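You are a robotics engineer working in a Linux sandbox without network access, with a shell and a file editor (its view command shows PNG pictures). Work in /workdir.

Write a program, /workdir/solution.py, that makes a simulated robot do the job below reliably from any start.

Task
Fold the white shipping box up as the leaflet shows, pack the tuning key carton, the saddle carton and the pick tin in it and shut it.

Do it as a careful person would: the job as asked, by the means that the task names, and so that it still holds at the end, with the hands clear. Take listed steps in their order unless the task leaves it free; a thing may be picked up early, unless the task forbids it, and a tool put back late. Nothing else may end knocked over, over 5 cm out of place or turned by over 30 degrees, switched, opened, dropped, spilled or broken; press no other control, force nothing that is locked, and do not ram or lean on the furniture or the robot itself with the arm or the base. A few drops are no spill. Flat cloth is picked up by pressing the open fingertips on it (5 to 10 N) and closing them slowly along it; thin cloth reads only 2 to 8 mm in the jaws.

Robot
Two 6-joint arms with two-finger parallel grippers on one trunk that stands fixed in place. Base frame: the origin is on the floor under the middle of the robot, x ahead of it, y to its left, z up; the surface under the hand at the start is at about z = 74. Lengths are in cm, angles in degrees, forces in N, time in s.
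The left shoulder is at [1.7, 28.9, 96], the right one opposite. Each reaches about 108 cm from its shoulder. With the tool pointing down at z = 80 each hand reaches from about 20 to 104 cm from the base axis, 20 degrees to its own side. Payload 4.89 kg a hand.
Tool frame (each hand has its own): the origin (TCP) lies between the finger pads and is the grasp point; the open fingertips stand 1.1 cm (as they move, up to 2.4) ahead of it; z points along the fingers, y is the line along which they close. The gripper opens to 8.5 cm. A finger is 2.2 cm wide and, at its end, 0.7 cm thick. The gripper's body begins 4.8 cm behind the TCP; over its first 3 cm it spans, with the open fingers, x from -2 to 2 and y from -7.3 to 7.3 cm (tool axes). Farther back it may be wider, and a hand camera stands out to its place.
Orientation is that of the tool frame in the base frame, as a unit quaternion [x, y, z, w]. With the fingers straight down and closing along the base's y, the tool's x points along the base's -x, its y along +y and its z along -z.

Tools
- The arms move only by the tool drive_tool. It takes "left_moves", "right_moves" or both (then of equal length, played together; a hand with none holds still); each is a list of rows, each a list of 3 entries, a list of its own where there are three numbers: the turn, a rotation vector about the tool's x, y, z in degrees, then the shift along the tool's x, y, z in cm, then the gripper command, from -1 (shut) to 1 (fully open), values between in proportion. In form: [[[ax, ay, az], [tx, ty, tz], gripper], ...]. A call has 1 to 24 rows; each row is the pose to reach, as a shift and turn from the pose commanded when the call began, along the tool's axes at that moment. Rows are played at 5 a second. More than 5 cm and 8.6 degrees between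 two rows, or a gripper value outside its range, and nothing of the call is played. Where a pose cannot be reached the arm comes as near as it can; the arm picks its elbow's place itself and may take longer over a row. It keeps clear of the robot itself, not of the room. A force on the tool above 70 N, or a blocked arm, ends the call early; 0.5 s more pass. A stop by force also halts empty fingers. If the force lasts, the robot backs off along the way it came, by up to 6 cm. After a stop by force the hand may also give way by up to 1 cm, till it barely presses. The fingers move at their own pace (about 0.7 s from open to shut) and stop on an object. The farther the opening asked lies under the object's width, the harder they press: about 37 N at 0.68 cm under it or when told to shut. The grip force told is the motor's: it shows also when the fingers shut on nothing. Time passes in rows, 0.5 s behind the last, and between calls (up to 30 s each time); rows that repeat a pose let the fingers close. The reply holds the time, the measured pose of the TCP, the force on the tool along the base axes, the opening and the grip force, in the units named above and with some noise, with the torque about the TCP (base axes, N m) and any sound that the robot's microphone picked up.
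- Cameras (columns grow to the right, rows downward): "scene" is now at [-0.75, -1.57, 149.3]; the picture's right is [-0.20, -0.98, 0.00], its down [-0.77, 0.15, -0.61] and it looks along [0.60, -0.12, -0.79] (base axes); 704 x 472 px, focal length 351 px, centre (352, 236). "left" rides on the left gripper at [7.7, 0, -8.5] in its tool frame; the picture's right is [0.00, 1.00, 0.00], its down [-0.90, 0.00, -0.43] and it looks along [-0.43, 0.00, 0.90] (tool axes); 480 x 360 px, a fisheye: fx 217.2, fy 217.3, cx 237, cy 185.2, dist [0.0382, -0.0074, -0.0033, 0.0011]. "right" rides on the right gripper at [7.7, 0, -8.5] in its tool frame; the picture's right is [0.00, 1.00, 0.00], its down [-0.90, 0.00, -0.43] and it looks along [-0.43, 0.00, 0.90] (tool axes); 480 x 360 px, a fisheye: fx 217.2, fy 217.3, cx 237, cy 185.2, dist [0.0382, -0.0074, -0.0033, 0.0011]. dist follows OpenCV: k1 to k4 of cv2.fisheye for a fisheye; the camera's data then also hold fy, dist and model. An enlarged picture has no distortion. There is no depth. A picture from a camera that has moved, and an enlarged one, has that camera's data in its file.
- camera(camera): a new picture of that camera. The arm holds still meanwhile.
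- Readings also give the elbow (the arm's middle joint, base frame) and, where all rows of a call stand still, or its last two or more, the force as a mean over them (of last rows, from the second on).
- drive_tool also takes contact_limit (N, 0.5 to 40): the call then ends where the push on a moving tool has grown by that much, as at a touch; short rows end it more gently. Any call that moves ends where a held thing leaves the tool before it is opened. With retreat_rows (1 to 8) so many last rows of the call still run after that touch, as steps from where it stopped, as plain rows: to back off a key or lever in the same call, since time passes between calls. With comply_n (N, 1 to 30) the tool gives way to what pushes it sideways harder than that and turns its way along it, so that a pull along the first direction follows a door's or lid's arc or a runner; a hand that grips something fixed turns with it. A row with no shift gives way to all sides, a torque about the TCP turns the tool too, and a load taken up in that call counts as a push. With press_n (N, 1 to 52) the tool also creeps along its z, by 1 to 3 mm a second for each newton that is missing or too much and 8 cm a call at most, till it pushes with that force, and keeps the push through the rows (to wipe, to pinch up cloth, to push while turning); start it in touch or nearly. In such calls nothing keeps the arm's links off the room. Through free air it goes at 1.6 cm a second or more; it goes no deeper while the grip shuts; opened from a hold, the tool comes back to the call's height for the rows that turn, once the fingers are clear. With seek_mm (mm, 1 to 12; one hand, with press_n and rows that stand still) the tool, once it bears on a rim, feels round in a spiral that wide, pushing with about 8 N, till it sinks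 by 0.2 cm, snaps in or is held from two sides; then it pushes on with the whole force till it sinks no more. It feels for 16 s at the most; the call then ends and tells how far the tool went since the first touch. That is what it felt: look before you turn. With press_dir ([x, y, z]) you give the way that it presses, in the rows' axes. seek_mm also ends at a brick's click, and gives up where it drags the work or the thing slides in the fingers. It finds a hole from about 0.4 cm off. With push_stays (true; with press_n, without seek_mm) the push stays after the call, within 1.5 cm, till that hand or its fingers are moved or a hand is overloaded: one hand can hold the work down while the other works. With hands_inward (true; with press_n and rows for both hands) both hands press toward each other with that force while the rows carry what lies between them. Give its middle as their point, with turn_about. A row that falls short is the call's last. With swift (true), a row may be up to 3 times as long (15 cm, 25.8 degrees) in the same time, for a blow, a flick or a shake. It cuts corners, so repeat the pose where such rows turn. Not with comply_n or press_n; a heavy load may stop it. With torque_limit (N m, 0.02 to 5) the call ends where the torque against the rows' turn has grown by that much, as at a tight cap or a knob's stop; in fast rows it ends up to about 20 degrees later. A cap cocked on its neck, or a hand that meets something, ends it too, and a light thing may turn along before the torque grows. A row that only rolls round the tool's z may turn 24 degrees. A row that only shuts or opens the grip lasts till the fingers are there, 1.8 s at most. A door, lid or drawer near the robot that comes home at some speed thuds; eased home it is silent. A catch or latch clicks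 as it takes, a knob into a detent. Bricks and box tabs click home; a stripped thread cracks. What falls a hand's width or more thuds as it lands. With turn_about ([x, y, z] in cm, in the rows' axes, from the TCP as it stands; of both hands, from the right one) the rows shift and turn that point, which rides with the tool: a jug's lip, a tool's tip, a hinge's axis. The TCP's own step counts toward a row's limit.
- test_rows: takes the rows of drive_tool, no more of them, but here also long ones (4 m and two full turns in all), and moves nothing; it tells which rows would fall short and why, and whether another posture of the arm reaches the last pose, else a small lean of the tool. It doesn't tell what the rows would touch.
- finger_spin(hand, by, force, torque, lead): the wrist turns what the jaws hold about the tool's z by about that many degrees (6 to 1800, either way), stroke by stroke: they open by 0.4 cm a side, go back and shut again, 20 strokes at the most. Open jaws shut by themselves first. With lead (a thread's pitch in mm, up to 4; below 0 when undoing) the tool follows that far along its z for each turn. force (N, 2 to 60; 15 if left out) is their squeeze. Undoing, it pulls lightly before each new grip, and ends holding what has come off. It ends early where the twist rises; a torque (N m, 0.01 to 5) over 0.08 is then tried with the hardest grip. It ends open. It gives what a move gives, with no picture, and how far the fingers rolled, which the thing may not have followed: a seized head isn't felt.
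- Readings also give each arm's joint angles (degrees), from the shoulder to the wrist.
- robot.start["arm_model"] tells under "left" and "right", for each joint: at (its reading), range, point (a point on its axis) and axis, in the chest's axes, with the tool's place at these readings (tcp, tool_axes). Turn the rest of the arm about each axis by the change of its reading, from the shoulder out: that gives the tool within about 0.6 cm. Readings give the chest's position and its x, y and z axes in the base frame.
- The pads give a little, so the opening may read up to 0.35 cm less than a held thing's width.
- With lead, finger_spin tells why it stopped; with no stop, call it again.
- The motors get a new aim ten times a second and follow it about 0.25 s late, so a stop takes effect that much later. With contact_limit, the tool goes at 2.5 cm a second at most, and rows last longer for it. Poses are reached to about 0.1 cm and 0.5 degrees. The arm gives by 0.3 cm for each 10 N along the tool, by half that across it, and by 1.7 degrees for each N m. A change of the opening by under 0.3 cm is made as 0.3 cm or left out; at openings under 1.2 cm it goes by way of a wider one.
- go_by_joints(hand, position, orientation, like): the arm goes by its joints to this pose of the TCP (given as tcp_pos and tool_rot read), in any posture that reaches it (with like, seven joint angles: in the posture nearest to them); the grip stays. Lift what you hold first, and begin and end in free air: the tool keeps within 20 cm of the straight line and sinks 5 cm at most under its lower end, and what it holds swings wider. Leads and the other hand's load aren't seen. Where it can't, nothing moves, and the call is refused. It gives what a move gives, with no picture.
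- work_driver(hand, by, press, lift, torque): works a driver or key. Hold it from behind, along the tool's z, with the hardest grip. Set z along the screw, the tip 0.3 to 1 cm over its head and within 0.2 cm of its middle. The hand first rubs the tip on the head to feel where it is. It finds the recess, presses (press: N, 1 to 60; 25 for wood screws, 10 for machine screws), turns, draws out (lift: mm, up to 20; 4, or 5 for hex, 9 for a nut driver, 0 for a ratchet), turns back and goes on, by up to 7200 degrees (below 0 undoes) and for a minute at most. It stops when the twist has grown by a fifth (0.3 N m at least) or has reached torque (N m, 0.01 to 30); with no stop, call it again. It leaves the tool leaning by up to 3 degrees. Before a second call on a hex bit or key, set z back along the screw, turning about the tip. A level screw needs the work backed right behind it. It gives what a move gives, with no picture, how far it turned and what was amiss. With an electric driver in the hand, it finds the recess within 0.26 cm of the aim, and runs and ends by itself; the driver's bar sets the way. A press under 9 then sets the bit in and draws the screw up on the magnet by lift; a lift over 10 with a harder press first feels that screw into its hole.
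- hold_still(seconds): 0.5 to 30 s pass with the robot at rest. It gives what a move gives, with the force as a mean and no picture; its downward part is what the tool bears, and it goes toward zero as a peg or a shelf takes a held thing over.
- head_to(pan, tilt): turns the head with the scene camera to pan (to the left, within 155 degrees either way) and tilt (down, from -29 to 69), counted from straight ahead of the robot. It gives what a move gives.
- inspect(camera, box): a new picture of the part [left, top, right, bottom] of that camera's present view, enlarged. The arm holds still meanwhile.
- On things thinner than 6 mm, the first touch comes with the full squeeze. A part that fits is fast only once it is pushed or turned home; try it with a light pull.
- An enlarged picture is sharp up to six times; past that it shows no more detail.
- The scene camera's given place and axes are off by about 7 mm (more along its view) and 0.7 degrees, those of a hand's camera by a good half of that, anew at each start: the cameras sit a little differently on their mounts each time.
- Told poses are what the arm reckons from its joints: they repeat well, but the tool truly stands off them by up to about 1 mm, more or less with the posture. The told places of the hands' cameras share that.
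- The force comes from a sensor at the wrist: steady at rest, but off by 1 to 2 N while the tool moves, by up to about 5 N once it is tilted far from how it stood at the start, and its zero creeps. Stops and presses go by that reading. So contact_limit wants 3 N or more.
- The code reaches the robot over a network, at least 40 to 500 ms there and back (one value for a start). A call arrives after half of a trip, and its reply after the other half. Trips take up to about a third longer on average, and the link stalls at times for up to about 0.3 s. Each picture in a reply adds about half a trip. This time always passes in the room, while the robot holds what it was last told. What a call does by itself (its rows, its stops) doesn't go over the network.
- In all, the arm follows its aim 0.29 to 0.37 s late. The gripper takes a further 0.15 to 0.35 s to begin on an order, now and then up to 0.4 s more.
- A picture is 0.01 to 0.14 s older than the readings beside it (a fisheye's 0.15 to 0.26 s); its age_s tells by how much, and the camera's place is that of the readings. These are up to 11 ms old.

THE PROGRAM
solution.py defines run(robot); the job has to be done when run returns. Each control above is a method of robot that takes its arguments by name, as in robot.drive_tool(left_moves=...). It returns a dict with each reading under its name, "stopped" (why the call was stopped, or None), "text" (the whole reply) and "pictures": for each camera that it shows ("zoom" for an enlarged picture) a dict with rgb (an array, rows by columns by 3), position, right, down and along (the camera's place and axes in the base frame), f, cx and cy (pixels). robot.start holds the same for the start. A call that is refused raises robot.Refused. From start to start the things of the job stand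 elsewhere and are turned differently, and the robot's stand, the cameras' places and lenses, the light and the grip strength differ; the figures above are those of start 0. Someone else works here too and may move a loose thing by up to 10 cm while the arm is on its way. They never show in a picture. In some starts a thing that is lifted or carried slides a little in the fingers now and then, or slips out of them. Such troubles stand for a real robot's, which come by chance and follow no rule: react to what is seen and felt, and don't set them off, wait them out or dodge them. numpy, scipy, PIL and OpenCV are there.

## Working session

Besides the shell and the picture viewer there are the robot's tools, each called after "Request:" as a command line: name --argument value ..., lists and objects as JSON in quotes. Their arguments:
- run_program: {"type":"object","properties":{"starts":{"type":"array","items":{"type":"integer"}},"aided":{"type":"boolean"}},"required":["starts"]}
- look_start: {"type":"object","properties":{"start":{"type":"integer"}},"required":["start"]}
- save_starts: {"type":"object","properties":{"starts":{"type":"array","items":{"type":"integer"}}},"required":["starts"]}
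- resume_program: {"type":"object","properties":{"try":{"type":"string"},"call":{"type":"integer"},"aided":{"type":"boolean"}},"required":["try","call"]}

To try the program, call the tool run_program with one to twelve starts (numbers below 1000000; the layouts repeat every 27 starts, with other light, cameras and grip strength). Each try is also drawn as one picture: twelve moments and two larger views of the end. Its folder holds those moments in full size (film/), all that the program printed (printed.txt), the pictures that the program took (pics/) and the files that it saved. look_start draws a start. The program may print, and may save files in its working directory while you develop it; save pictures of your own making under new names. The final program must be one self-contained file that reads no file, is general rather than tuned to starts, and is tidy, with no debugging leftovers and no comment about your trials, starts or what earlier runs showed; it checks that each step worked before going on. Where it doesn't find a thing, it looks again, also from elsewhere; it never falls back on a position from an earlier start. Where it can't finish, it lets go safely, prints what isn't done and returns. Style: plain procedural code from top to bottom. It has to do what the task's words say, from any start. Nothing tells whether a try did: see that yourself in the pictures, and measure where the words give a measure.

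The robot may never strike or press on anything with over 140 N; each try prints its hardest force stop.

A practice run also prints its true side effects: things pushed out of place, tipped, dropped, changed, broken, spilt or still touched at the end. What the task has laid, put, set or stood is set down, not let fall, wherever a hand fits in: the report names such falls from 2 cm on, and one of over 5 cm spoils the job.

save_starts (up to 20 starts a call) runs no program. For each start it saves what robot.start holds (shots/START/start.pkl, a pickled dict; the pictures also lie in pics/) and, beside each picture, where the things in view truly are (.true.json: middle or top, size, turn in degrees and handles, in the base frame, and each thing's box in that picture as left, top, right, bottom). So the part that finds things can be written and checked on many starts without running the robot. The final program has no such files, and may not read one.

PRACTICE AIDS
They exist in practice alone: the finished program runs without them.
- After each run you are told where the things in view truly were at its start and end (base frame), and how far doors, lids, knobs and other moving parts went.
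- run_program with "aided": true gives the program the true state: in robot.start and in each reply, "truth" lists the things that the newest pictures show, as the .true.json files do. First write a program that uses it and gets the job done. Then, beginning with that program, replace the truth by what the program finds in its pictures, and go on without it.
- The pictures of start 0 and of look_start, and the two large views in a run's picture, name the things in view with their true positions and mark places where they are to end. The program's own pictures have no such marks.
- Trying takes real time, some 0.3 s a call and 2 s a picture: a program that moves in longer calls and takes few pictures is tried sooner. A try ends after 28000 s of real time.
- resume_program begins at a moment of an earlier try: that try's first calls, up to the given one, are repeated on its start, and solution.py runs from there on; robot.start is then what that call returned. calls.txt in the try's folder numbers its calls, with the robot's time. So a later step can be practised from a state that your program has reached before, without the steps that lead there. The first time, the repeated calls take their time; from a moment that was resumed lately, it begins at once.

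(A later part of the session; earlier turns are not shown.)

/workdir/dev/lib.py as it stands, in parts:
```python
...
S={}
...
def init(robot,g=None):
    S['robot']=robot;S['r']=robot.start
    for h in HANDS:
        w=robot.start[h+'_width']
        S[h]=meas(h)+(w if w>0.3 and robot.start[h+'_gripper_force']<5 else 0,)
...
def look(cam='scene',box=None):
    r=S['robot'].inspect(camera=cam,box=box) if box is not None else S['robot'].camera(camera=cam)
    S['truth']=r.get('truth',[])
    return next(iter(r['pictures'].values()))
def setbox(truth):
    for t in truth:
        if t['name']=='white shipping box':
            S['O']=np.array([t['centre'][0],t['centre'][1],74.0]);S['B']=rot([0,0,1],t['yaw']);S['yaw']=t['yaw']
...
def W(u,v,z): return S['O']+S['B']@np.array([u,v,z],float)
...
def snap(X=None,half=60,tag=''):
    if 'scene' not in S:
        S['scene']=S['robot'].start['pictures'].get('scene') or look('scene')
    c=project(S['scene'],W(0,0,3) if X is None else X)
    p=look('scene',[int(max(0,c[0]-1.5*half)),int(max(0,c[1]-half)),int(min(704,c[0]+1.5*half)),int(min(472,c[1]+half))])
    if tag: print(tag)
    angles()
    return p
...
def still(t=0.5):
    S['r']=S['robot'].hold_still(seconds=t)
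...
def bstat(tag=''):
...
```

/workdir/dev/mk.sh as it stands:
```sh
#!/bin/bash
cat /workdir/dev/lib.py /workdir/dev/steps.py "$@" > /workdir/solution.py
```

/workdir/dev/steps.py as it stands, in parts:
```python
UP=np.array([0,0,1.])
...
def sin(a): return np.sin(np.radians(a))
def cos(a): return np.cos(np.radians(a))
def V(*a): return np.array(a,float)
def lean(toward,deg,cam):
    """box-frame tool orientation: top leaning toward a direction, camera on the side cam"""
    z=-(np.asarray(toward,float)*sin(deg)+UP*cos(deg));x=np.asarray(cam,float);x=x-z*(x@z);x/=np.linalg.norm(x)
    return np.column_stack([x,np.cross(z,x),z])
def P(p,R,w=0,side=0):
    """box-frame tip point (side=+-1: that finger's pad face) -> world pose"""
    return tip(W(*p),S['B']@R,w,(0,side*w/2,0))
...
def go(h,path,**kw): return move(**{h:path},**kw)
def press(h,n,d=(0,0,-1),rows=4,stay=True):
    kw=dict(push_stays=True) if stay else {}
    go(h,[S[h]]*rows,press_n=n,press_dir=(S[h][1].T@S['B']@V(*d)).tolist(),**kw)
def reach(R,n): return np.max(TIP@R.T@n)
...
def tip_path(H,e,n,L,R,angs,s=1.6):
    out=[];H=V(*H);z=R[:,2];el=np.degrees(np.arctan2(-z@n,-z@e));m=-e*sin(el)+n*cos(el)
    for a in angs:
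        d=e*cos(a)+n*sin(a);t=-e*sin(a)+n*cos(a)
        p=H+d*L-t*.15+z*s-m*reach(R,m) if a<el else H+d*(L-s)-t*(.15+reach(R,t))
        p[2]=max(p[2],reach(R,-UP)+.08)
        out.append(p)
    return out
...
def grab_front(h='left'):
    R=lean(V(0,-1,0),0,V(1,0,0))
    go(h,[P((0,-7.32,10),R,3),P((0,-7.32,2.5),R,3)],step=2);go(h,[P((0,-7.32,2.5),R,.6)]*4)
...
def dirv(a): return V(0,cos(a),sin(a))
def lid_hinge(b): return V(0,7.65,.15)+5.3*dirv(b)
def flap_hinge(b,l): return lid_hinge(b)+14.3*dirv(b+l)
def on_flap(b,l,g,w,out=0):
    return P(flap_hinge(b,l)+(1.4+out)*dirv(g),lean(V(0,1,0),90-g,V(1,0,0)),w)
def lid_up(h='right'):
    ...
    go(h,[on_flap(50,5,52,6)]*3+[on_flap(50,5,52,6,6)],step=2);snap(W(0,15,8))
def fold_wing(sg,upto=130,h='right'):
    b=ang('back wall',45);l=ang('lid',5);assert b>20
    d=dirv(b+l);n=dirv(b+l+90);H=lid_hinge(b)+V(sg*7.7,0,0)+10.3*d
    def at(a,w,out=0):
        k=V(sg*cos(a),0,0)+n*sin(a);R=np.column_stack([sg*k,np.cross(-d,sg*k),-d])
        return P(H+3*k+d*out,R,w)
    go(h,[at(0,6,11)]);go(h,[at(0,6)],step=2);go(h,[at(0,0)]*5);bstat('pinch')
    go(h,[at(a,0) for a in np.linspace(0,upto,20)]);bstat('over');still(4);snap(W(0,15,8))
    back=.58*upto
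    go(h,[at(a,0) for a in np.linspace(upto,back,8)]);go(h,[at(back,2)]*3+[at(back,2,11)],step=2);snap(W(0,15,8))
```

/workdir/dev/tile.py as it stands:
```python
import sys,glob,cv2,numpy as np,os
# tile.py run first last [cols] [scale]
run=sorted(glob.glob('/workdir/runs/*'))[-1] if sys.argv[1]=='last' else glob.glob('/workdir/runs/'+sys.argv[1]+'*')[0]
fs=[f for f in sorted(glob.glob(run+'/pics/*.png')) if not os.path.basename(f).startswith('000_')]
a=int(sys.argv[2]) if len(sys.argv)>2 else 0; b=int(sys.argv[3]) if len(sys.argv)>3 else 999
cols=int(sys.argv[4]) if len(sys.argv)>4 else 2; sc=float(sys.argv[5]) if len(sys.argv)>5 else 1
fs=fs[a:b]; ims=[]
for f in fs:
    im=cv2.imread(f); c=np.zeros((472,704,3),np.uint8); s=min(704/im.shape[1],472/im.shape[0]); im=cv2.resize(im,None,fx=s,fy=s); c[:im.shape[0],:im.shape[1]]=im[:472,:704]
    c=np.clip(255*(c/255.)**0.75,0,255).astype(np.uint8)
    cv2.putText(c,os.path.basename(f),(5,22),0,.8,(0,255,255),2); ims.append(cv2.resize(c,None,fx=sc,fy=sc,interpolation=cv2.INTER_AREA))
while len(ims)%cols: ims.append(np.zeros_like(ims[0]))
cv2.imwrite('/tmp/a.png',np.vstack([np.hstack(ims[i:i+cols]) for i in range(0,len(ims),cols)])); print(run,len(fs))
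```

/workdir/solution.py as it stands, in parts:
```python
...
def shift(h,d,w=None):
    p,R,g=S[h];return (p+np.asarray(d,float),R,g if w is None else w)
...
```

```bash
cd /workdir && python3 - <<'E'
import json,glob
f=sorted(glob.glob('shots/11/pics/*scene*.true.json'))
for t in json.load(open(f[0]))['things']: print(t)
E
ls runs; ls shots/11 shots/11/pics
```

```text
{'name': 'white shipping box', 'centre': [53.9, -26.1, 74.1], 'size': [16.3, 15.3, 0.3], 'yaw': 172.0, 'tilt': 0, 'foot_top_z': [74.0, 74.3], 'box': [340, 202, 405, 255]}
{'name': 'tuning key carton', 'centre': [43.4, -5.8, 75.2], 'size': [8.0, 4.5, 2.4], 'yaw': -64.0, 'tilt': 0, 'foot_top_z': [74.0, 76.4], 'box': [292, 258, 328, 293]}
{'name': 'white shipping box inside', 'top': [53.8, -26.2, 74.3], 'size': [13.6, 11.6], 'yaw': 172.0}
{'name': 'saddle carton', 'centre': [78.2, -5.7, 75.0], 'size': [6.0, 4.0, 2.0], 'yaw': -2.0, 'tilt': 0, 'foot_top_z': [74.0, 76.0], 'box': [274, 174, 291, 194]}
{'name': 'pick tin', 'centre': [68.8, 0.3, 74.9], 'size': [5.2, 5.2, 1.9], 'yaw': 97.0, 'tilt': 0, 'foot_top_z': [74.0, 75.9], 'box': [260, 201, 278, 218]}
{'name': 'folded yellow t-shirt', 'centre': [55.2, 20.5, 77.1], 'size': [18.9, 22.9, 2.1], 'yaw': -89.0, 'tilt': 0, 'foot_top_z': [75.8, 78.3], 'box': [158, 227, 238, 311]}
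{'name': 'folded yellow t-shirt', 'centre': [55.5, 21.0, 75.0], 'size': [18.9, 22.9, 2.1], 'yaw': -91.0, 'tilt': 0, 'foot_top_z': [73.8, 76.2], 'box': [162, 234, 236, 313]}
{'name': 'white shipping box left lid wing', 'centre': [60.8, -47.6, 74.1], 'handles': [[62.3, -49.1, 74.1]], 'moves': 'turns', 'axis': [-0.13, -0.99, 0.0], 'pivot': [58.8, -47.0, 74.1], 'now': 0.0, 'shut_open': [90.0, 0.0], 'box': [409, 184, 450, 200]}
{'name': 'white shipping box lid', 'centre': [51.2, -46.0, 74.1], 'moves': 'turns', 'axis': [-0.99, 0.13, 0.0], 'pivot': [52.1, -38.9, 74.1], 'now': 0.0, 'shut_open': [90.0, 0.0], 'box': [407, 193, 472, 241]}
{'name': 'white shipping box lid flap', 'centre': [50.0, -55.3, 74.1], 'handles': [[49.8, -56.7, 74.1]], 'moves': 'turns', 'axis': [-0.99, 0.13, 0.0], 'pivot': [50.3, -53.1, 74.1], 'now': 0.0, 'shut_open': [90.0, 0.0], 'box': [452, 194, 484, 231]}
{'name': 'white shipping box back wall', 'centre': [52.5, -36.3, 74.1], 'moves': 'turns', 'axis': [-0.99, 0.13, 0.0], 'pivot': [52.8, -33.7, 74.1], 'now': -0.0, 'shut_open': [90.0, 0.0], 'box': [390, 199, 424, 245]}
{'name': 'white shipping box left back ear', 'centre': [63.2, -37.6, 74.1], 'handles': [[61.9, -39.7, 74.1]], 'moves': 'turns', 'axis': [-0.99, 0.13, 0.0], 'pivot': [63.7, -34.7, 74.1], 'now': 0.0, 'shut_open': [90.0, 0.0], 'box': [385, 188, 407, 201]}
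{'name': 'black power plug', 'centre': [54.5, -60.8, 74.6], 'size': [1.2, 1.2, 4.8], 'yaw': -90.0, 'tilt': 90, 'foot_top_z': [73.8, 75.3], 'box': [472, 189, 482, 201]}
{'name': 'white shipping box right lid wing', 'centre': [41.5, -45.1, 74.1], 'handles': [[39.7, -46.1, 74.1]], 'moves': 'turns', 'axis': [0.13, 0.99, 0.0], 'pivot': [43.6, -45.0, 74.1], 'now': 0.0, 'shut_open': [90.0, 0.0], 'box': [425, 233, 470, 251]}
{'name': 'white shipping box inner wall', 'centre': [56.0, -9.9, 74.1], 'handles': [[56.2, -8.1, 74.1]], 'moves': 'turns', 'axis': [0.99, -0.13, 0.0], 'pivot': [55.6, -12.5, 74.1], 'now': -0.0, 'shut_open': [90.0, 0.0], 'box': [302, 213, 327, 260]}
{'name': 'black power plug', 'centre': [54.5, -64.4, 74.6], 'size': [1.2, 1.2, 4.8], 'yaw': -90.0, 'tilt': 90, 'foot_top_z': [73.8, 75.3], 'box': [482, 187, 492, 198]}
001_start0
004_start1
005_start1
006_start1
007_start1
008_start1
009_start1
010_start1
011_start1
012_start1
013_start1
014_start1
015_start1
016_start1
017_start1
018_start1
019_start1
020_start1
021_start1
022_start11
022_start18
023_start11
024_start11
025_start11
026_start11
shots/11:
pics
start.pkl

shots/11/pics:
000_left.json
000_left.png
000_left.true.json
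000_right.json
000_right.png
000_right.true.json
000_scene.json
000_scene.png
000_scene.true.json
```

```bash
cd /workdir && cat >> dev/steps.py <<'E'
def lidpose():
    for t in S['truth']:
        if t['name']=='white shipping box lid':
            p=S['B'].T@(V(*t['pivot'])-S['O']);S['a_b']=np.degrees(np.arctan2(p[2]-.15,p[1]-7.65));S['a_lid']=t['now']
    return S.get('a_b',40),S.get('a_lid',0)
def fold_flap(upto=130,low=10,h='right'):
    b,l=lidpose();print('lid',b,l)
    go(h,[on_flap(b,l,b+l,6,7)]);go(h,[on_flap(b,l,b+l,6)],step=2);go(h,[on_flap(b,l,b+l,0)]*5);bstat('pinch')
    def at(a,w=0,out=0):
        bb=np.interp(a,[60,upto],[b,low]);return on_flap(bb,l,bb+l+a,w,out)
    go(h,[at(a) for a in np.linspace(0,upto,20)]);bstat('over');still(4);snap(W(0,15,8))
    back=.58*upto
    go(h,[at(a) for a in np.linspace(upto,back,8)]);go(h,[at(back,2)]*3+[at(back,2,8)],step=2);snap(W(0,15,8))
E
cat > dev/e.py <<'E'
DRY=False
def run(robot):
    init(robot);S['left']=S['left'][:2]+(.6,)
    S['only']='lid'
    look('scene');setbox(S['truth'])
    if DRY: grab_front();go('right',on_flap(40,0,40,6,12))
    fold_flap();bstat();print(lidpose())
E
dev/mk.sh dev/e.py; python3 dev/dry.py 54.8 -17.1 178 50 -20 165
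```

```text
(54.8, -17.1, 178.0) t=26 calls=9
(50.0, -20.0, 165.0) t=26 calls=9
```

Request:
resume_program --try "026_start11" --call 148 --aided true

```text
start 11: the program ran to its end; ended at 399 s after 11 calls; force stops 0; side effects: po box front is still touched; po box inner is still touched; picture: runs/027_start11/film.png
truly, at the start (base frame, cm): white shipping box middle [53.9, -26.1, 74.1], turned 172.0 degrees; tuning key carton middle [43.4, -5.8, 75.2], turned -64.0 degrees; white shipping box inside top [53.8, -26.2, 74.3], turned 172.0 degrees; saddle carton middle [78.2, -5.7, 75.0], turned -2.0 degrees; pick tin middle [68.8, 0.3, 74.9], turned 97.0 degrees; folded yellow t-shirt middle [55.2, 20.5, 77.1], turned -89.0 degrees; folded yellow t-shirt middle [55.5, 21.0, 75.0], turned -91.0 degrees; white shipping box left lid wing middle [60.8, -47.6, 74.1], turned to 0.0 degrees (shut 90.0, open 0.0); white shipping box lid middle [51.2, -46.0, 74.1], turned to 0.0 degrees (shut 90.0, open 0.0); white shipping box lid flap middle [50.0, -55.3, 74.1], turned to 0.0 degrees (shut 90.0, open 0.0); white shipping box back wall middle [52.5, -36.3, 74.1], turned to -0.0 degrees (shut 90.0, open 0.0); white shipping box left back ear middle [63.2, -37.6, 74.1], turned to 0.0 degrees (shut 90.0, open 0.0); black power plug middle [54.5, -60.8, 74.6], turned -90.0 degrees; white shipping box right lid wing middle [41.5, -45.1, 74.1], turned to 0.0 degrees (shut 90.0, open 0.0); white shipping box inner wall middle [56.0, -9.9, 74.1], turned to -0.0 degrees (shut 90.0, open 0.0); black power plug middle [54.5, -64.4, 74.6], turned -90.0 degrees
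truly, at the end (base frame, cm): white shipping box middle [54.8, -17.1, 74.2], turned 178.0 degrees; tuning key carton middle [43.4, -5.7, 75.2], turned -64.0 degrees; white shipping box inside top [54.8, -17.2, 74.3], turned 178.0 degrees; saddle carton middle [78.2, -5.7, 75.0], turned -2.0 degrees; pick tin middle [68.8, 0.3, 74.9], turned 97.0 degrees; white shipping box wall top middle [55.1, -9.7, 79.5], turned to 80.9 degrees (shut 90.0, open 0.0); white shipping box inner wall middle [55.1, -10.0, 77.0], turned to 99.5 degrees (shut 90.0, open 0.0); white shipping box front wall middle [55.1, -9.4, 76.8], turned to 89.7 degrees (shut 90.0, open 0.0); white shipping box left front ear middle [60.3, -9.9, 76.9], turned to 89.6 degrees (shut 90.0, open 0.0); white shipping box right front ear middle [49.9, -9.5, 76.8], turned to 89.6 degrees (shut 90.0, open 0.0); white shipping box left side middle [63.0, -17.4, 76.8], turned to 89.1 degrees (shut 90.0, open 0.0); white shipping box right side middle [46.7, -16.8, 76.8], turned to 90.0 degrees (shut 90.0, open 0.0); white shipping box lid flap middle [53.9, -42.4, 83.9], turned to 74.7 degrees (shut 90.0, open 0.0); white shipping box right back ear middle [49.3, -24.3, 76.8], turned to 87.2 degrees (shut 90.0, open 0.0); white shipping box left back ear middle [59.8, -24.9, 76.8], turned to 83.5 degrees (shut 90.0, open 0.0); white shipping box lid middle [54.1, -36.2, 78.9], turned to 2.8 degrees (shut 90.0, open 0.0)
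truly, parts that move: white shipping box left lid wing turns from 90 (shut) to 0 (open) degrees: 0 at the start, 0 to 128.8 on the way, 74.9 at the end; white shipping box lid turns from 90 (shut) to 0 (open) degrees: 0 at the start, 0 to 13 on the way, 2.8 at the end; white shipping box lid flap turns from 90 (shut) to 0 (open) degrees: 0 at the start, -56.3 to 128.9 on the way, 74.7 at the end; white shipping box back wall turns from 90 (shut) to 0 (open) degrees: -0 at the start, -0 to 39.9 on the way, 39.9 at the end; white shipping box left back ear turns from 90 (shut) to 0 (open) degrees: 0 at the start, 0 to 86.3 on the way, 83.5 at the end; white shipping box right lid wing turns from 90 (shut) to 0 (open) degrees: 0 at the start, 0 to 128.3 on the way, 74.6 at the end; white shipping box inner wall turns from 90 (shut) to 0 (open) degrees: -0 at the start, -0 to 99.6 on the way, 99.5 at the end; white shipping box wall top turns from 90 (shut) to 0 (open) degrees: 80.9 at the start, 80.8 to 80.9 on the way, 80.9 at the end
lid 40 0
pinch | l tip[-0.2  -7.41  2.51] F[-0.4  0.5 -0.5] w1.0 | r tip[-0.02 23.74 13.59] F[1.1 0.4 0.5] w0.3  
over | l tip[-0.2  -7.42  2.5 ] F[-1.   1.4  0.3] w1.0 | r tip[-0.05 25.79  4.46] F[ 0.7 -0.4 -1.2] w0.3  
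    box [54.8, -17.1, 74.2] yaw 178.0 tilt 0 lid flap=128.9 lid=2.2 left lid wing=74.9 right lid wing=74.6 
    box [54.8, -17.1, 74.2] yaw 178.0 tilt 0 lid flap=74.7 lid=2.8 
 | l tip[-0.21 -7.41  2.51] F[ 0.3 -0.3 -0.5] w1.0 | r tip[ 0.01 21.04 19.84] F[-0.1  0.5 -1. ] w2.0  
(np.float64(20.468767791894585), 2.8)
```

```bash
cd /workdir && cat >> dev/steps.py <<'E'
def on_lid(b,l,s,phi):
    R=lean(V(0,1,0),90-phi,V(1,0,0));t=dirv(b+l+90)
    return P(lid_hinge(b)+s*dirv(b+l)-t*(.15+reach(R,t)),R)
def side_look():
    snap(W(0,0,6),55)
E
cat > dev/e.py <<'E'
DRY=False
def run(robot):
    init(robot);S['left']=S['left'][:2]+(.6,)
    look('scene');setbox(S['truth'])
    if DRY: grab_front();go('right',on_flap(20,0,95,2,8))
    b,l=lidpose();print(b,l);e=V(0,1,0)
    R=lean(e,45,V(1,0,0));path=tip_path((0,7.65,.15),e,UP,19.6,R,np.linspace(b-3,88,18),2)
    go('right',[P(path[0]+V(0,6,12),R),P(path[0]+V(0,5,3),R)]+[P(p,R) for p in path]);side_look()
    go('right',[on_lid(90,l,10,45) for l in np.linspace(0,15,5)]);bstat();side_look()
    R=lean(-e,0,V(1,0,0));R2=lean(-e,45,V(1,0,0))
    go('left',[P((0,-7.32,2.5),R,3)]*3+[P((0,-7.32,8),R,3),P((0,-11,8),R2,0),P((0,-11,3),R2,0),P((0,-8.5,3),R2,0)],step=2)
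    for l0,l1 in((15,35),(35,45),(45,55),(55,65)):
        go('right',[on_lid(90,l,10,45+l*.5) for l in np.linspace(l0,l1,6)]);bstat();side_look();print(lidpose())
E
dev/mk.sh dev/e.py; python3 dev/dry.py 54.8 -17.1 178 50 -20 165; tail -1 runs/027_start11/calls.txt
```

```text
(54.8, -17.1, 178.0) t=29 calls=11
(50.0, -20.0, 165.0) t=29 calls=11
159 398.7 s inspect
```

Request:
resume_program --try "027_start11" --call 159 --aided true

```text
start 11: the program ran to its end; ended at 428 s after 16 calls; force stops 0; side effects: po box lid is still touched; picture: runs/028_start11/film.png
truly, at the start (base frame, cm): white shipping box middle [53.9, -26.1, 74.1], turned 172.0 degrees; tuning key carton middle [43.4, -5.8, 75.2], turned -64.0 degrees; white shipping box inside top [53.8, -26.2, 74.3], turned 172.0 degrees; saddle carton middle [78.2, -5.7, 75.0], turned -2.0 degrees; pick tin middle [68.8, 0.3, 74.9], turned 97.0 degrees; folded yellow t-shirt middle [55.2, 20.5, 77.1], turned -89.0 degrees; folded yellow t-shirt middle [55.5, 21.0, 75.0], turned -91.0 degrees; white shipping box left lid wing middle [60.8, -47.6, 74.1], turned to 0.0 degrees (shut 90.0, open 0.0); white shipping box lid middle [51.2, -46.0, 74.1], turned to 0.0 degrees (shut 90.0, open 0.0); white shipping box lid flap middle [50.0, -55.3, 74.1], turned to 0.0 degrees (shut 90.0, open 0.0); white shipping box back wall middle [52.5, -36.3, 74.1], turned to -0.0 degrees (shut 90.0, open 0.0); white shipping box left back ear middle [63.2, -37.6, 74.1], turned to 0.0 degrees (shut 90.0, open 0.0); black power plug middle [54.5, -60.8, 74.6], turned -90.0 degrees; white shipping box right lid wing middle [41.5, -45.1, 74.1], turned to 0.0 degrees (shut 90.0, open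 0.0); white shipping box inner wall middle [56.0, -9.9, 74.1], turned to -0.0 degrees (shut 90.0, open 0.0); black power plug middle [54.5, -64.4, 74.6], turned -90.0 degrees
truly, at the end (base frame, cm): white shipping box middle [55.7, 5.5, 74.6], turned 178.0 degrees; tuning key carton middle [42.9, -4.8, 75.2], turned -56.0 degrees; white shipping box inside top [55.7, 5.3, 74.8], turned 178.0 degrees; saddle carton middle [78.2, -5.7, 75.0], turned -2.0 degrees; pick tin middle [68.8, 0.3, 74.9], turned 97.0 degrees; white shipping box back wall middle [55.4, -4.6, 75.1], turned to 24.5 degrees (shut 90.0, open 0.0); white shipping box lid flap middle [54.9, -20.0, 83.7], turned to 76.1 degrees (shut 90.0, open 0.0); white shipping box lid middle [55.1, -13.7, 78.8], turned to 1.6 degrees (shut 90.0, open 0.0); white shipping box right back ear middle [50.2, -2.0, 76.8], turned to 87.0 degrees (shut 90.0, open 0.0); white shipping box left back ear middle [60.7, -2.5, 76.8], turned to 83.4 degrees (shut 90.0, open 0.0); white shipping box right lid wing middle [46.8, -13.0, 80.7], turned to 74.6 degrees (shut 90.0, open 0.0); white shipping box left lid wing middle [63.3, -13.5, 80.7], turned to 74.9 degrees (shut 90.0, open 0.0); white shipping box right side middle [47.5, 5.6, 77.3], turned to 90.0 degrees (shut 90.0, open 0.0); white shipping box left side middle [63.9, 5.1, 77.3], turned to 89.0 degrees (shut 90.0, open 0.0); white shipping box inner wall middle [55.9, 12.3, 77.9], turned to 98.1 degrees (shut 90.0, open 0.0); white shipping box wall top middle [55.9, 12.5, 80.5], turned to 81.0 degrees (shut 90.0, open 0.0)
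truly, parts that move: white shipping box left lid wing turns from 90 (shut) to 0 (open) degrees: 0 at the start, 0 to 75 on the way, 74.9 at the end; white shipping box lid turns from 90 (shut) to 0 (open) degrees: 0 at the start, 0 to 13.7 on the way, 1.6 at the end; white shipping box lid flap turns from 90 (shut) to 0 (open) degrees: 0 at the start, -12 to 128.9 on the way, 76.1 at the end; white shipping box back wall turns from 90 (shut) to 0 (open) degrees: -0 at the start, -0 to 90.5 on the way, 24.5 at the end; white shipping box left back ear turns from 90 (shut) to 0 (open) degrees: 0 at the start, 0 to 87.2 on the way, 83.4 at the end; white shipping box right lid wing turns from 90 (shut) to 0 (open) degrees: 0 at the start, 0 to 74.6 on the way, 74.6 at the end; white shipping box inner wall turns from 90 (shut) to 0 (open) degrees: -0 at the start, -0 to 99.6 on the way, 98.1 at the end; white shipping box wall top turns from 90 (shut) to 0 (open) degrees: 80.8 at the start, 80.8 to 81 on the way, 81 at the end
20.468767791894585 2.8
    box [54.8, -17.1, 74.2] yaw 178.0 tilt 0 wall top=80.9 inner wall=99.5 front wall=90.0 lid flap=74.7 right front ear=89.6 lid=10.4 left side=89.0 left lid wing=74.9 right lid wing=74.6 right side=90.0 back wall=80.2 
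 | l tip[-0.21 -7.43  2.5 ] F[-0.3 -1.1 -0.4] w1.0 | r tip[-0.06  5.41 15.11] F[1.6 2.4 0.7] w0.0  
    box [54.8, -17.0, 74.2] yaw 178.0 tilt 0 wall top=80.9 inner wall=99.5 front wall=89.8 lid=13.7 right front ear=89.6 lid flap=74.7 left lid wing=74.9 right lid wing=74.6 left side=89.0 right side=90.0 back wall=90.5 
 | l tip[ 0.02 -8.52  3.  ] F[ 0.9 -0.4  0.8] w0.0 | r tip[ 0.01  2.19 13.69] F[-0.4  0.8  1. ] w0.0  
    box [55.7, 2.8, 74.1] yaw 178.0 tilt 0 lid flap=92.5 back wall=34.7 right back ear=87.2 left back ear=84.4 lid=4.0 right lid wing=74.6 left lid wing=74.9 right side=90.0 left side=89.0 inner wall=98.1 wall top=81.0 
(np.float64(168.909160724668), 4.0)
 | l tip[ 0.01 -8.52  3.01] F[ 0.6 -1.2  1.3] w0.0 | r tip[-0.09  0.83 12.64] F[1.  2.8 1.6] w0.0  
    box [55.6, 3.4, 74.2] yaw 178.0 tilt 1 lid flap=118.2 back wall=31.3 right back ear=87.1 left back ear=83.8 lid=6.9 right lid wing=74.6 left lid wing=74.9 right side=90.0 left side=89.0 inner wall=98.1 wall top=81.0 
(np.float64(170.57399898452653), 6.9)
 | l tip[ 0.02 -8.51  2.99] F[ 1.1 -0.3  0.6] w0.0 | r tip[-0.08 -0.32 11.29] F[0.7 2.  1.1] w0.0  
    box [55.6, 4.2, 74.4] yaw 178.0 tilt 2 lid flap=128.6 back wall=28.2 right back ear=87.0 left back ear=83.4 lid=4.5 right lid wing=74.6 left lid wing=74.9 right side=90.0 left side=89.0 inner wall=98.1 wall top=81.0 
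(np.float64(171.9241630175401), 4.5)
 | l tip[ 0.01 -8.51  2.99] F[ 1.  -0.1  0.5] w0.0 | r tip[-0.04 -1.3   9.7 ] F[0.5 0.2 0.5] w0.0  
    box [55.7, 5.5, 74.6] yaw 178.0 tilt 4 back wall=24.5 lid flap=76.1 lid=1.6 right back ear=87.0 left back ear=83.4 right lid wing=74.6 left lid wing=74.9 right side=90.0 left side=89.0 inner wall=98.1 wall top=81.0 
(np.float64(174.0201626149217), 1.6)
```

```bash
cd /workdir && python3 dev/tile.py last 1 99 2 0.8
```

```text
/workdir/runs/028_start11 8
```

View /tmp/a.png

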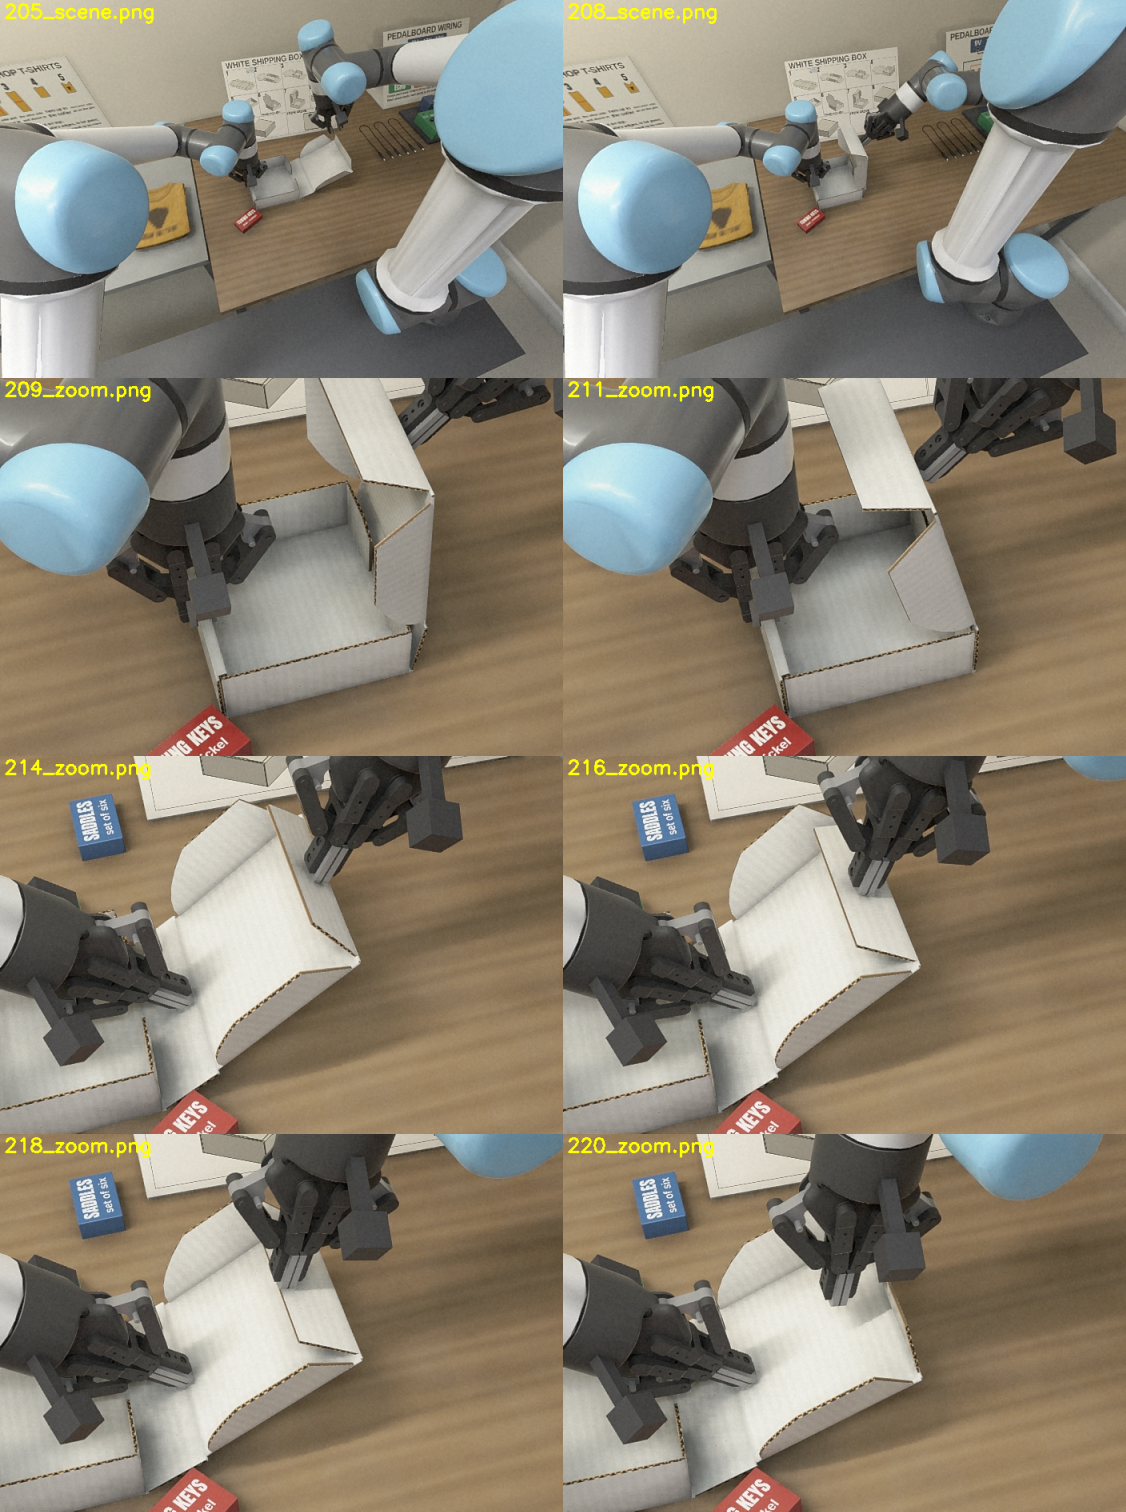

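```bash
cd /workdir
cat > dev/e.py <<'E'
DRY=False
def run(robot):
    init(robot);S['left']=S['left'][:2]+(.6,)
    look('scene');setbox(S['truth'])
    if DRY: grab_front();go('right',on_flap(20,0,95,2,8))
    b,l=lidpose();print(b,l);e=V(0,1,0)
    R=lean(-e,0,V(1,0,0));R2=lean(-e,40,V(1,0,0))
    go('left',[P((0,-7.32,2.5),R,3)]*3+[P((0,-7.32,8),R,3),P((0,-7.4,8),R2,0),P((0,-7.3,6.2),R2,0)],step=2);press('left',12);bstat()
    R=lean(e,45,V(1,0,0));path=tip_path((0,7.65,.15),e,UP,19.6,R,np.linspace(b-3,88,18),2)
    go('right',[P(path[0]+V(0,6,12),R),P(path[0]+V(0,5,3),R)]+[P(p,R) for p in path])
    go('right',[on_lid(90,l,8,45) for l in np.linspace(0,15,5)]);bstat()
    for l0,l1 in((15,30),(30,38),(38,46),(46,54),(54,62)):
        go('right',[on_lid(90,l,8,45+l*.5) for l in np.linspace(l0,l1,6)]);bstat();side_look();print(lidpose())
E
dev/mk.sh dev/e.py; python3 dev/dry.py 54.8 -17.1 178 50 -20 165
```

```text
(54.8, -17.1, 178.0) t=32 calls=13
(50.0, -20.0, 165.0) t=32 calls=13
```

Request:
resume_program --try "027_start11" --call 159 --aided true

```text
start 11: the program ran to its end; ended at 431 s after 17 calls; force stops 0; side effects: po box roll is still touched; po box lid is still touched; picture: runs/029_start11/film.png
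truly, at the start (base frame, cm): white shipping box middle [53.9, -26.1, 74.1], turned 172.0 degrees; tuning key carton middle [43.4, -5.8, 75.2], turned -64.0 degrees; white shipping box inside top [53.8, -26.2, 74.3], turned 172.0 degrees; saddle carton middle [78.2, -5.7, 75.0], turned -2.0 degrees; pick tin middle [68.8, 0.3, 74.9], turned 97.0 degrees; folded yellow t-shirt middle [55.2, 20.5, 77.1], turned -89.0 degrees; folded yellow t-shirt middle [55.5, 21.0, 75.0], turned -91.0 degrees; white shipping box left lid wing middle [60.8, -47.6, 74.1], turned to 0.0 degrees (shut 90.0, open 0.0); white shipping box lid middle [51.2, -46.0, 74.1], turned to 0.0 degrees (shut 90.0, open 0.0); white shipping box lid flap middle [50.0, -55.3, 74.1], turned to 0.0 degrees (shut 90.0, open 0.0); white shipping box back wall middle [52.5, -36.3, 74.1], turned to -0.0 degrees (shut 90.0, open 0.0); white shipping box left back ear middle [63.2, -37.6, 74.1], turned to 0.0 degrees (shut 90.0, open 0.0); black power plug middle [54.5, -60.8, 74.6], turned -90.0 degrees; white shipping box right lid wing middle [41.5, -45.1, 74.1], turned to 0.0 degrees (shut 90.0, open 0.0); white shipping box inner wall middle [56.0, -9.9, 74.1], turned to -0.0 degrees (shut 90.0, open 0.0); black power plug middle [54.5, -64.4, 74.6], turned -90.0 degrees
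truly, at the end (base frame, cm): white shipping box middle [55.1, -16.3, 74.1], turned 179.0 degrees; tuning key carton middle [43.3, -5.6, 75.2], turned -63.0 degrees; white shipping box inside top [55.1, -16.4, 74.3], turned 179.0 degrees; saddle carton middle [78.2, -5.7, 75.0], turned -2.0 degrees; white shipping box wall top middle [55.2, -9.0, 79.5], turned to 81.0 degrees (shut 90.0, open 0.0); white shipping box lid middle [55.0, -19.1, 84.8], turned to 39.8 degrees (shut 90.0, open 0.0); white shipping box front wall middle [55.2, -8.6, 76.8], turned to 90.5 degrees (shut 90.0, open 0.0); white shipping box inner wall middle [55.2, -9.3, 76.9], turned to 98.1 degrees (shut 90.0, open 0.0); white shipping box lid flap middle [55.1, -12.4, 89.2], turned to 74.7 degrees (shut 90.0, open 0.0); white shipping box right front ear middle [49.9, -8.9, 76.9], turned to 90.9 degrees (shut 90.0, open 0.0); white shipping box left lid wing middle [63.3, -17.5, 83.8], turned to 74.7 degrees (shut 90.0, open 0.0); white shipping box right lid wing middle [46.5, -17.3, 83.9], turned to 65.5 degrees (shut 90.0, open 0.0); white shipping box back wall middle [54.9, -23.9, 76.8], turned to 91.5 degrees (shut 90.0, open 0.0); white shipping box left side middle [63.3, -16.4, 76.8], turned to 88.7 degrees (shut 90.0, open 0.0); white shipping box left back ear middle [60.6, -22.3, 76.9], turned to 117.6 degrees (shut 90.0, open 0.0); white shipping box right side middle [46.9, -16.1, 76.8], turned to 88.9 degrees (shut 90.0, open 0.0)
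truly, parts that move: white shipping box left lid wing turns from 90 (shut) to 0 (open) degrees: 0 at the start, 0 to 74.9 on the way, 74.7 at the end; white shipping box lid turns from 90 (shut) to 0 (open) degrees: 0 at the start, 0 to 39.9 on the way, 39.8 at the end; white shipping box lid flap turns from 90 (shut) to 0 (open) degrees: 0 at the start, 0 to 74.7 on the way, 74.7 at the end; white shipping box back wall turns from 90 (shut) to 0 (open) degrees: -0 at the start, -0 to 91.5 on the way, 91.5 at the end; white shipping box left back ear turns from 90 (shut) to 0 (open) degrees: 0 at the start, 0 to 117.6 on the way, 117.6 at the end; white shipping box right lid wing turns from 90 (shut) to 0 (open) degrees: 0 at the start, 0 to 74.6 on the way, 65.5 at the end; white shipping box inner wall turns from 90 (shut) to 0 (open) degrees: -0 at the start, -0 to 99.5 on the way, 98.1 at the end; white shipping box wall top turns from 90 (shut) to 0 (open) degrees: 80.9 at the start, 80.9 to 81 on the way, 81 at the end
20.468767791894585 2.8
 | l tip[ 0.01 -7.25  5.79] F[ 2.3 -0.6 11.2] w0.0 | r tip[ 0.03 21.01 19.86] F[-0.   0.1 -1. ] w2.0  
 | l tip[-0.02 -7.29  5.76] F[ 1.3 -1.  11.6] w0.0 | r tip[-0.02  5.94 13.17] F[1.  2.6 0.8] w0.0  
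 | l tip[-0.02 -7.31  5.75] F[ 1.6 -1.8 11.6] w0.0 | r tip[-0.05  3.9  12.47] F[-0.2  2.1  0.2] w0.0  
    box [54.8, -17.1, 74.2] yaw 178.0 tilt 0 wall top=81.0 lid=29.0 front wall=89.8 inner wall=98.1 right front ear=89.6 lid flap=74.7 left lid wing=74.9 right lid wing=74.6 back wall=90.5 left side=88.9 left back ear=90.0 
(np.float64(90.4729189656282), 29.0)
 | l tip[-0.03 -7.3   5.75] F[ 1.2 -1.3 11.7] w0.0 | r tip[-0.01  3.   11.89] F[1.2 2.6 1.2] w0.0  
    box [54.8, -17.1, 74.2] yaw 178.0 tilt 0 wall top=81.0 lid=37.0 front wall=89.8 inner wall=98.1 right front ear=89.6 lid flap=74.7 left lid wing=74.9 right lid wing=74.6 back wall=90.5 left back ear=90.0 right back ear=90.0 
(np.float64(90.4729189656282), 37.0)
 | l tip[-0.07 -7.35  5.74] F[ 0.6 -3.1 11.3] w0.0 | r tip[-0.15  2.45 11.53] F[ 0.6 10.8 10.8] w0.0 ERR 0.5 1d  
    box [54.9, -16.9, 74.2] yaw 178.0 tilt 0 wall top=81.0 lid=39.9 front wall=90.5 inner wall=98.1 right front ear=90.3 lid flap=74.7 left lid wing=74.6 right lid wing=71.8 back wall=90.7 left back ear=94.4 right back ear=95.6 
(np.float64(92.64900970201745), 39.9)
 | l tip[-0.1  -7.54  5.78] F[ 0.1 -7.4 11.2] w0.0 | r tip[-0.24  2.07 11.48] F[ 3.3 24.2 29.4] w0.0 ERR 1.4 1d  
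    box [54.9, -16.6, 74.1] yaw 179.0 tilt 0 wall top=81.0 lid=39.8 front wall=90.5 inner wall=98.1 lid flap=74.7 right front ear=90.3 left lid wing=74.5 right lid wing=67.9 back wall=91.1 left back ear=106.4 right back ear=106.8 
(np.float64(96.02728531341421), 39.8)
 | l tip[-0.12 -7.56  5.83] F[-0.3 -8.  11.9] w0.0 | r tip[-0.34  1.67 11.44] F[ 7.4 30.9 52.5] w0.0 ERR 2.3 1d  
    box [55.1, -16.3, 74.1] yaw 179.0 tilt 0 wall top=81.0 lid=39.8 front wall=90.5 inner wall=98.1 lid flap=74.7 right front ear=90.9 left lid wing=74.6 right lid wing=65.8 back wall=91.5 left side=88.7 left back ear=117.5 
(np.float64(100.33681015976475), 39.8)
```

```bash
cd /workdir && python3 dev/tile.py last -4 99 2 0.8
```

```text
/workdir/runs/029_start11 4
```

View /tmp/a.png

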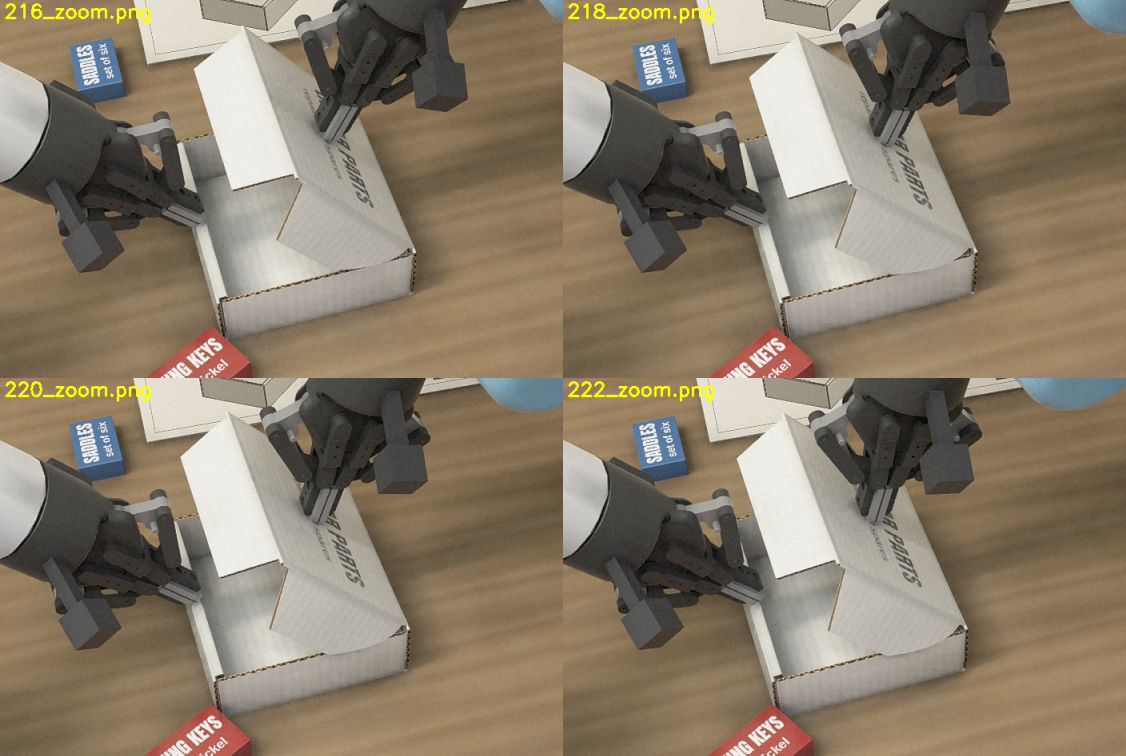

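```bash
cd /workdir
head -3 runs/026_start11/calls.txt; sed -n 105,112p runs/026_start11/calls.txt; tail -8 runs/026_start11/solution.py
python3 - <<'E'
import re
s=open('/workdir/dev/steps.py').read()
a=s.index('def fold_wing');b=s.index('def lidpose')
s=s[:a]+'''def fold_wing(sg,upto=153,tau=40,h='right'):
    b,l=lidpose();assert b>20;print('lid',b,l)
    d=dirv(b+l);n=dirv(b+l+90);H=lid_hinge(b)+V(sg*7.7,0,0)+10.7*d
    def at(a,w,out=0):
        k=V(sg*cos(a),0,0)+n*sin(a);z=-(d*cos(tau)+k*sin(tau));x=sg*(k*cos(tau)-d*sin(tau))
        return P(H+3.2*k-z*out,np.column_stack([x,np.cross(z,x),z]),w)
    go(h,[at(0,6,7)]);go(h,[at(0,6)],step=2);go(h,[at(0,0)]*5);bstat('pinch')
    go(h,[at(a,0) for a in np.linspace(0,upto,23)]);bstat('over');still(8);snap(W(0,15,8))
    back=.6*upto
    go(h,[at(a,0) for a in np.linspace(upto,back,10)]);go(h,[at(back,2)]*3+[at(back,2,7)],step=2);snap(W(0,15,8))
'''+s[b:]
s=s.replace('''def on_flap(b,l,g,w,out=0):''','''def on_flap(b,l,g,w,out=0):''')
a=s.index('def fold_flap');b=s.index('def on_lid')
s=s[:a]+'''def fold_flap(upto=150,low=5,h='right'):
    b,l=lidpose();print('lid',b,l)
    go(h,[on_flap(b,l,b+l,6,7)]);go(h,[on_flap(b,l,b+l,6,1.3)],step=2);go(h,[on_flap(b,l,b+l,0,1.3)]*5);bstat('pinch')
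    def at(a,w=0,out=0):
        bb=np.interp(a,[90,upto],[b,low]);return on_flap(bb,l,bb+l+a,w,out+1.3)
    go(h,[at(a) for a in np.linspace(0,upto,23)]);bstat('over');still(8);snap(W(0,15,8))
    back=.6*upto
    go(h,[at(a) for a in np.linspace(upto,back,8)]+[at(back)]*10);go(h,[at(back,2)]*3+[at(back,2,5)],step=2);snap(W(0,15,8))
'''+s[b:]
s+='''def hold_top():
    e=V(0,1,0);R=lean(-e,0,V(1,0,0));R2=lean(-e,40,V(1,0,0))
    go('left',[P((0,-7.32,2.5),R,3)]*3+[P((0,-7.32,8),R,3),P((0,-7.4,8),R2,0),P((0,-7.3,6.2),R2,0)],step=2);press('left',12);bstat()
def lid_over(upto=55):
    b,l=lidpose();e=V(0,1,0)
    R=lean(e,45,V(1,0,0));path=tip_path((0,7.65,.15),e,UP,19.6,R,np.linspace(b-3,88,18),2)
    go('right',[shift('right',UP*3),P(path[0]+V(0,6,12),R),P(path[0]+V(0,5,3),R)]+[P(p,R) for p in path])
    go('right',[on_lid(90,l,8,45) for l in np.linspace(0,15,5)]);bstat()
    go('right',[on_lid(90,l,8,45+l*.5) for l in np.linspace(15,upto,20)],contact_limit=8);bstat();side_look()
'''
open('/workdir/dev/steps.py','w').write(s)
E
cat > dev/e.py <<'E'
DRY=False
def run(robot):
    init(robot);S['left']=S['left'][:2]+(.6,)
    look('scene');setbox(S['truth']);S['only']='lid'
    if DRY: grab_front()
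    lid_up();fold_wing(1);fold_wing(-1);fold_flap();hold_top();lid_over()
E
dev/mk.sh dev/e.py; python3 dev/dry.py 54.8 -17.1 178 50 -20 165 52 -24 170
```

```text
1 3.1 s drive_tool
2 6.6 s drive_tool
3 8.7 s drive_tool
105 268.4 s drive_tool
106 271.5 s drive_tool
107 271.9 s camera
108 272.5 s inspect
109 274.0 s drive_tool
110 276.1 s drive_tool
111 278.1 s drive_tool
112 279.4 s drive_tool
    back=.58*upto
    go(h,[at(a,0) for a in np.linspace(upto,back,8)]);go(h,[at(back,2)]*3+[at(back,2,11)],step=2);snap(W(0,15,8))
DRY=False
def run(robot):
    init(robot);setbox(robot.start['truth']);S['left']=S['left'][:2]+(.6,)
    S['only']='lid'
    if DRY: grab_front()
    lid_up();fold_wing(1);fold_wing(-1);bstat()
(54.8, -17.1, 178.0) t=146 calls=40
   lim right 0.0 [-73. -24. 164. 106.  37. -69.] @fold_wing:275
   IK right -3.5 [-63.  -6. 164. 140.  32. -54.] at [ 42. -38.  85.] @fold_wing:275
   lim right 0.0 [-61. -12. 164. 143.  35. -41.] @fold_wing:276
   IK right -1.5 [-58. -14. 164. 150.  38. -26.] at [ 43. -40.  88.] @fold_wing:276
   arms -0.0 L knu R w3 @fold_flap:289
   arms -0.0 L knu R w3 @fold_flap:291
   arms 0.6 L w3 R w3 @hold_top:299
(50.0, -20.0, 165.0) t=146 calls=40
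   IK right -3.8 [-144.  -74.  163.   27.   88. -114.] at [ 27. -40.  89.] @fold_wing:275
   lim right 0.0 [-142.  -80.  164.   22.   87. -113.] @fold_wing:275
   arms 1.6 L w1 R fore @fold_wing:275
   lim right 0.0 [-126.  -95.  150.   10.   72.  -80.] @fold_wing:276
   IK right -56.6 [ -65.  -18.  128.  -21.   14. -175.] at [ 45. -38. 119.] @fold_wing:276
   arms 1.0 L cam R fore @fold_wing:276
   lim right 0.0 [-170.  -95.  108.    6.  122.  -44.] @fold_wing:278
   IK right -9.5 [-120.  -70.  125.    2.   69.  -50.] at [ 27. -36. 108.] @fold_wing:278
   lim right 0.0 [-104.  -14.  164.    1.   47.  -44.] @fold_flap:286
   IK right -9.4 [-99. -14. 162.   1.  39. -22.] at [ 33. -39. 116.] @fold_flap:286
   lim right 7.9 [ -44.   35.  120.  -58.   42. -106.] @lid_over:303
   lim right 0.0 [ -39.   32.  119.  -66.   45. -113.] @lid_over:304
   IK right -1.5 [ -38.   33.  117.  -66.   46. -114.] at [ 61. -46. 117.] @lid_over:304
   lim right 6.8 [ -39.   35.  110.  -59.   43. -105.] @lid_over:305
(52.0, -24.0, 170.0) t=147 calls=40
   arms 0.5 L w3 R fol @grab_front:237
   lim right 0.0 [-106.  -45.  164.   66.   55.  -95.] @fold_wing:275
   IK right -3.3 [-94. -38. 164.  83.  46. -85.] at [ 36. -43.  85.] @fold_wing:275
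   lim right 0.5 [-96. -40. 163.  80.  47. -86.] @fold_wing:276
   arms -0.3 L knu R w3 @fold_flap:289
   arms -0.3 L knu R w3 @fold_flap:291
   arms 0.2 L w3 R w3 @hold_top:299
```

```bash
cd /workdir && cat > dev/e.py <<'E'
DRY=False
def run(robot):
    init(robot);S['left']=S['left'][:2]+(.6,)
    look('scene');setbox(S['truth']);S['only']='lid'
    if DRY: grab_front()
    go('right',on_flap(45,0,45,6,8))
    fold_wing(SG)
SG=1
E
dev/mk.sh dev/e.py; python3 dev/dry.py 55 -17 190 55 -17 200 50 -17 190 50 -17 200  50 -17 210 46 -17 200 46 -17 210 46 -25 200 50 -25 200 50 -10 200 | cut -c1-110; sed -i 's/^SG=1/SG=-1/' solution.py; echo; python3 dev/dry.py 55 -17 178 55 -17 165 50 -17 165 46 -17 165  46 -25 165 46 -17 155| cut -c1-110
```

```text
(55.0, -17.0, 190.0) t=32 calls=9
(55.0, -17.0, 200.0) t=32 calls=9
(50.0, -17.0, 190.0) t=32 calls=9
   lim right 7.6 [-62.  -2. 156. 118.  38. -71.] @fold_wing:275
   lim right 4.4 [-56. -16. 160. 131.  43. -33.] @fold_wing:276
(50.0, -17.0, 200.0) t=32 calls=9
(50.0, -17.0, 210.0) t=32 calls=9
(46.0, -17.0, 200.0) t=32 calls=9
(46.0, -17.0, 210.0) t=32 calls=9
(46.0, -25.0, 200.0) t=33 calls=9
(50.0, -25.0, 200.0) t=33 calls=9
   arms 1.1 L w3 R fol @grab_front:237
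(50.0, -10.0, 200.0) t=31 calls=9

(55.0, -17.0, 178.0) t=32 calls=9
(55.0, -17.0, 165.0) t=32 calls=9
(50.0, -17.0, 165.0) t=32 calls=9
   lim right 3.9 [ -33.    9.  160.  200.   56. -145.] @fold_wing:276
   lim right 3.9 [ -33.    9.  160.  200.   56. -145.] @fold_wing:278
(46.0, -17.0, 165.0) t=32 calls=9
   lim right 0.0 [ -39.    1.  164.  194.   53. -152.] @fold_wing:276
   IK right -3.2 [ -39.    1.  164.  194.   53. -152.] at [ 44. -37.  87.] @fold_wing:276
   lim right 0.0 [ -39.    1.  164.  194.   53. -152.] @fold_wing:278
(46.0, -25.0, 165.0) t=33 calls=9
   arms 0.9 L w3 R fol @grab_front:237
   lim right 0.2 [ -56.   -8.  164.  170.   47. -172.] @fold_wing:276
   lim right 0.2 [ -56.   -8.  164.  170.   47. -172.] @fold_wing:278
(46.0, -17.0, 155.0) t=32 calls=9
   lim right 0.0 [ -28.  -13.  164.  182.   70. -123.] @fold_wing:276
   IK right -11.0 [ -39.   -8.  164.  199.   58. -142.] at [ 41. -37.  87.] @fold_wing:276
   lim right 0.0 [ -39.   -8.  164.  199.   58. -142.] @fold_wing:278
```

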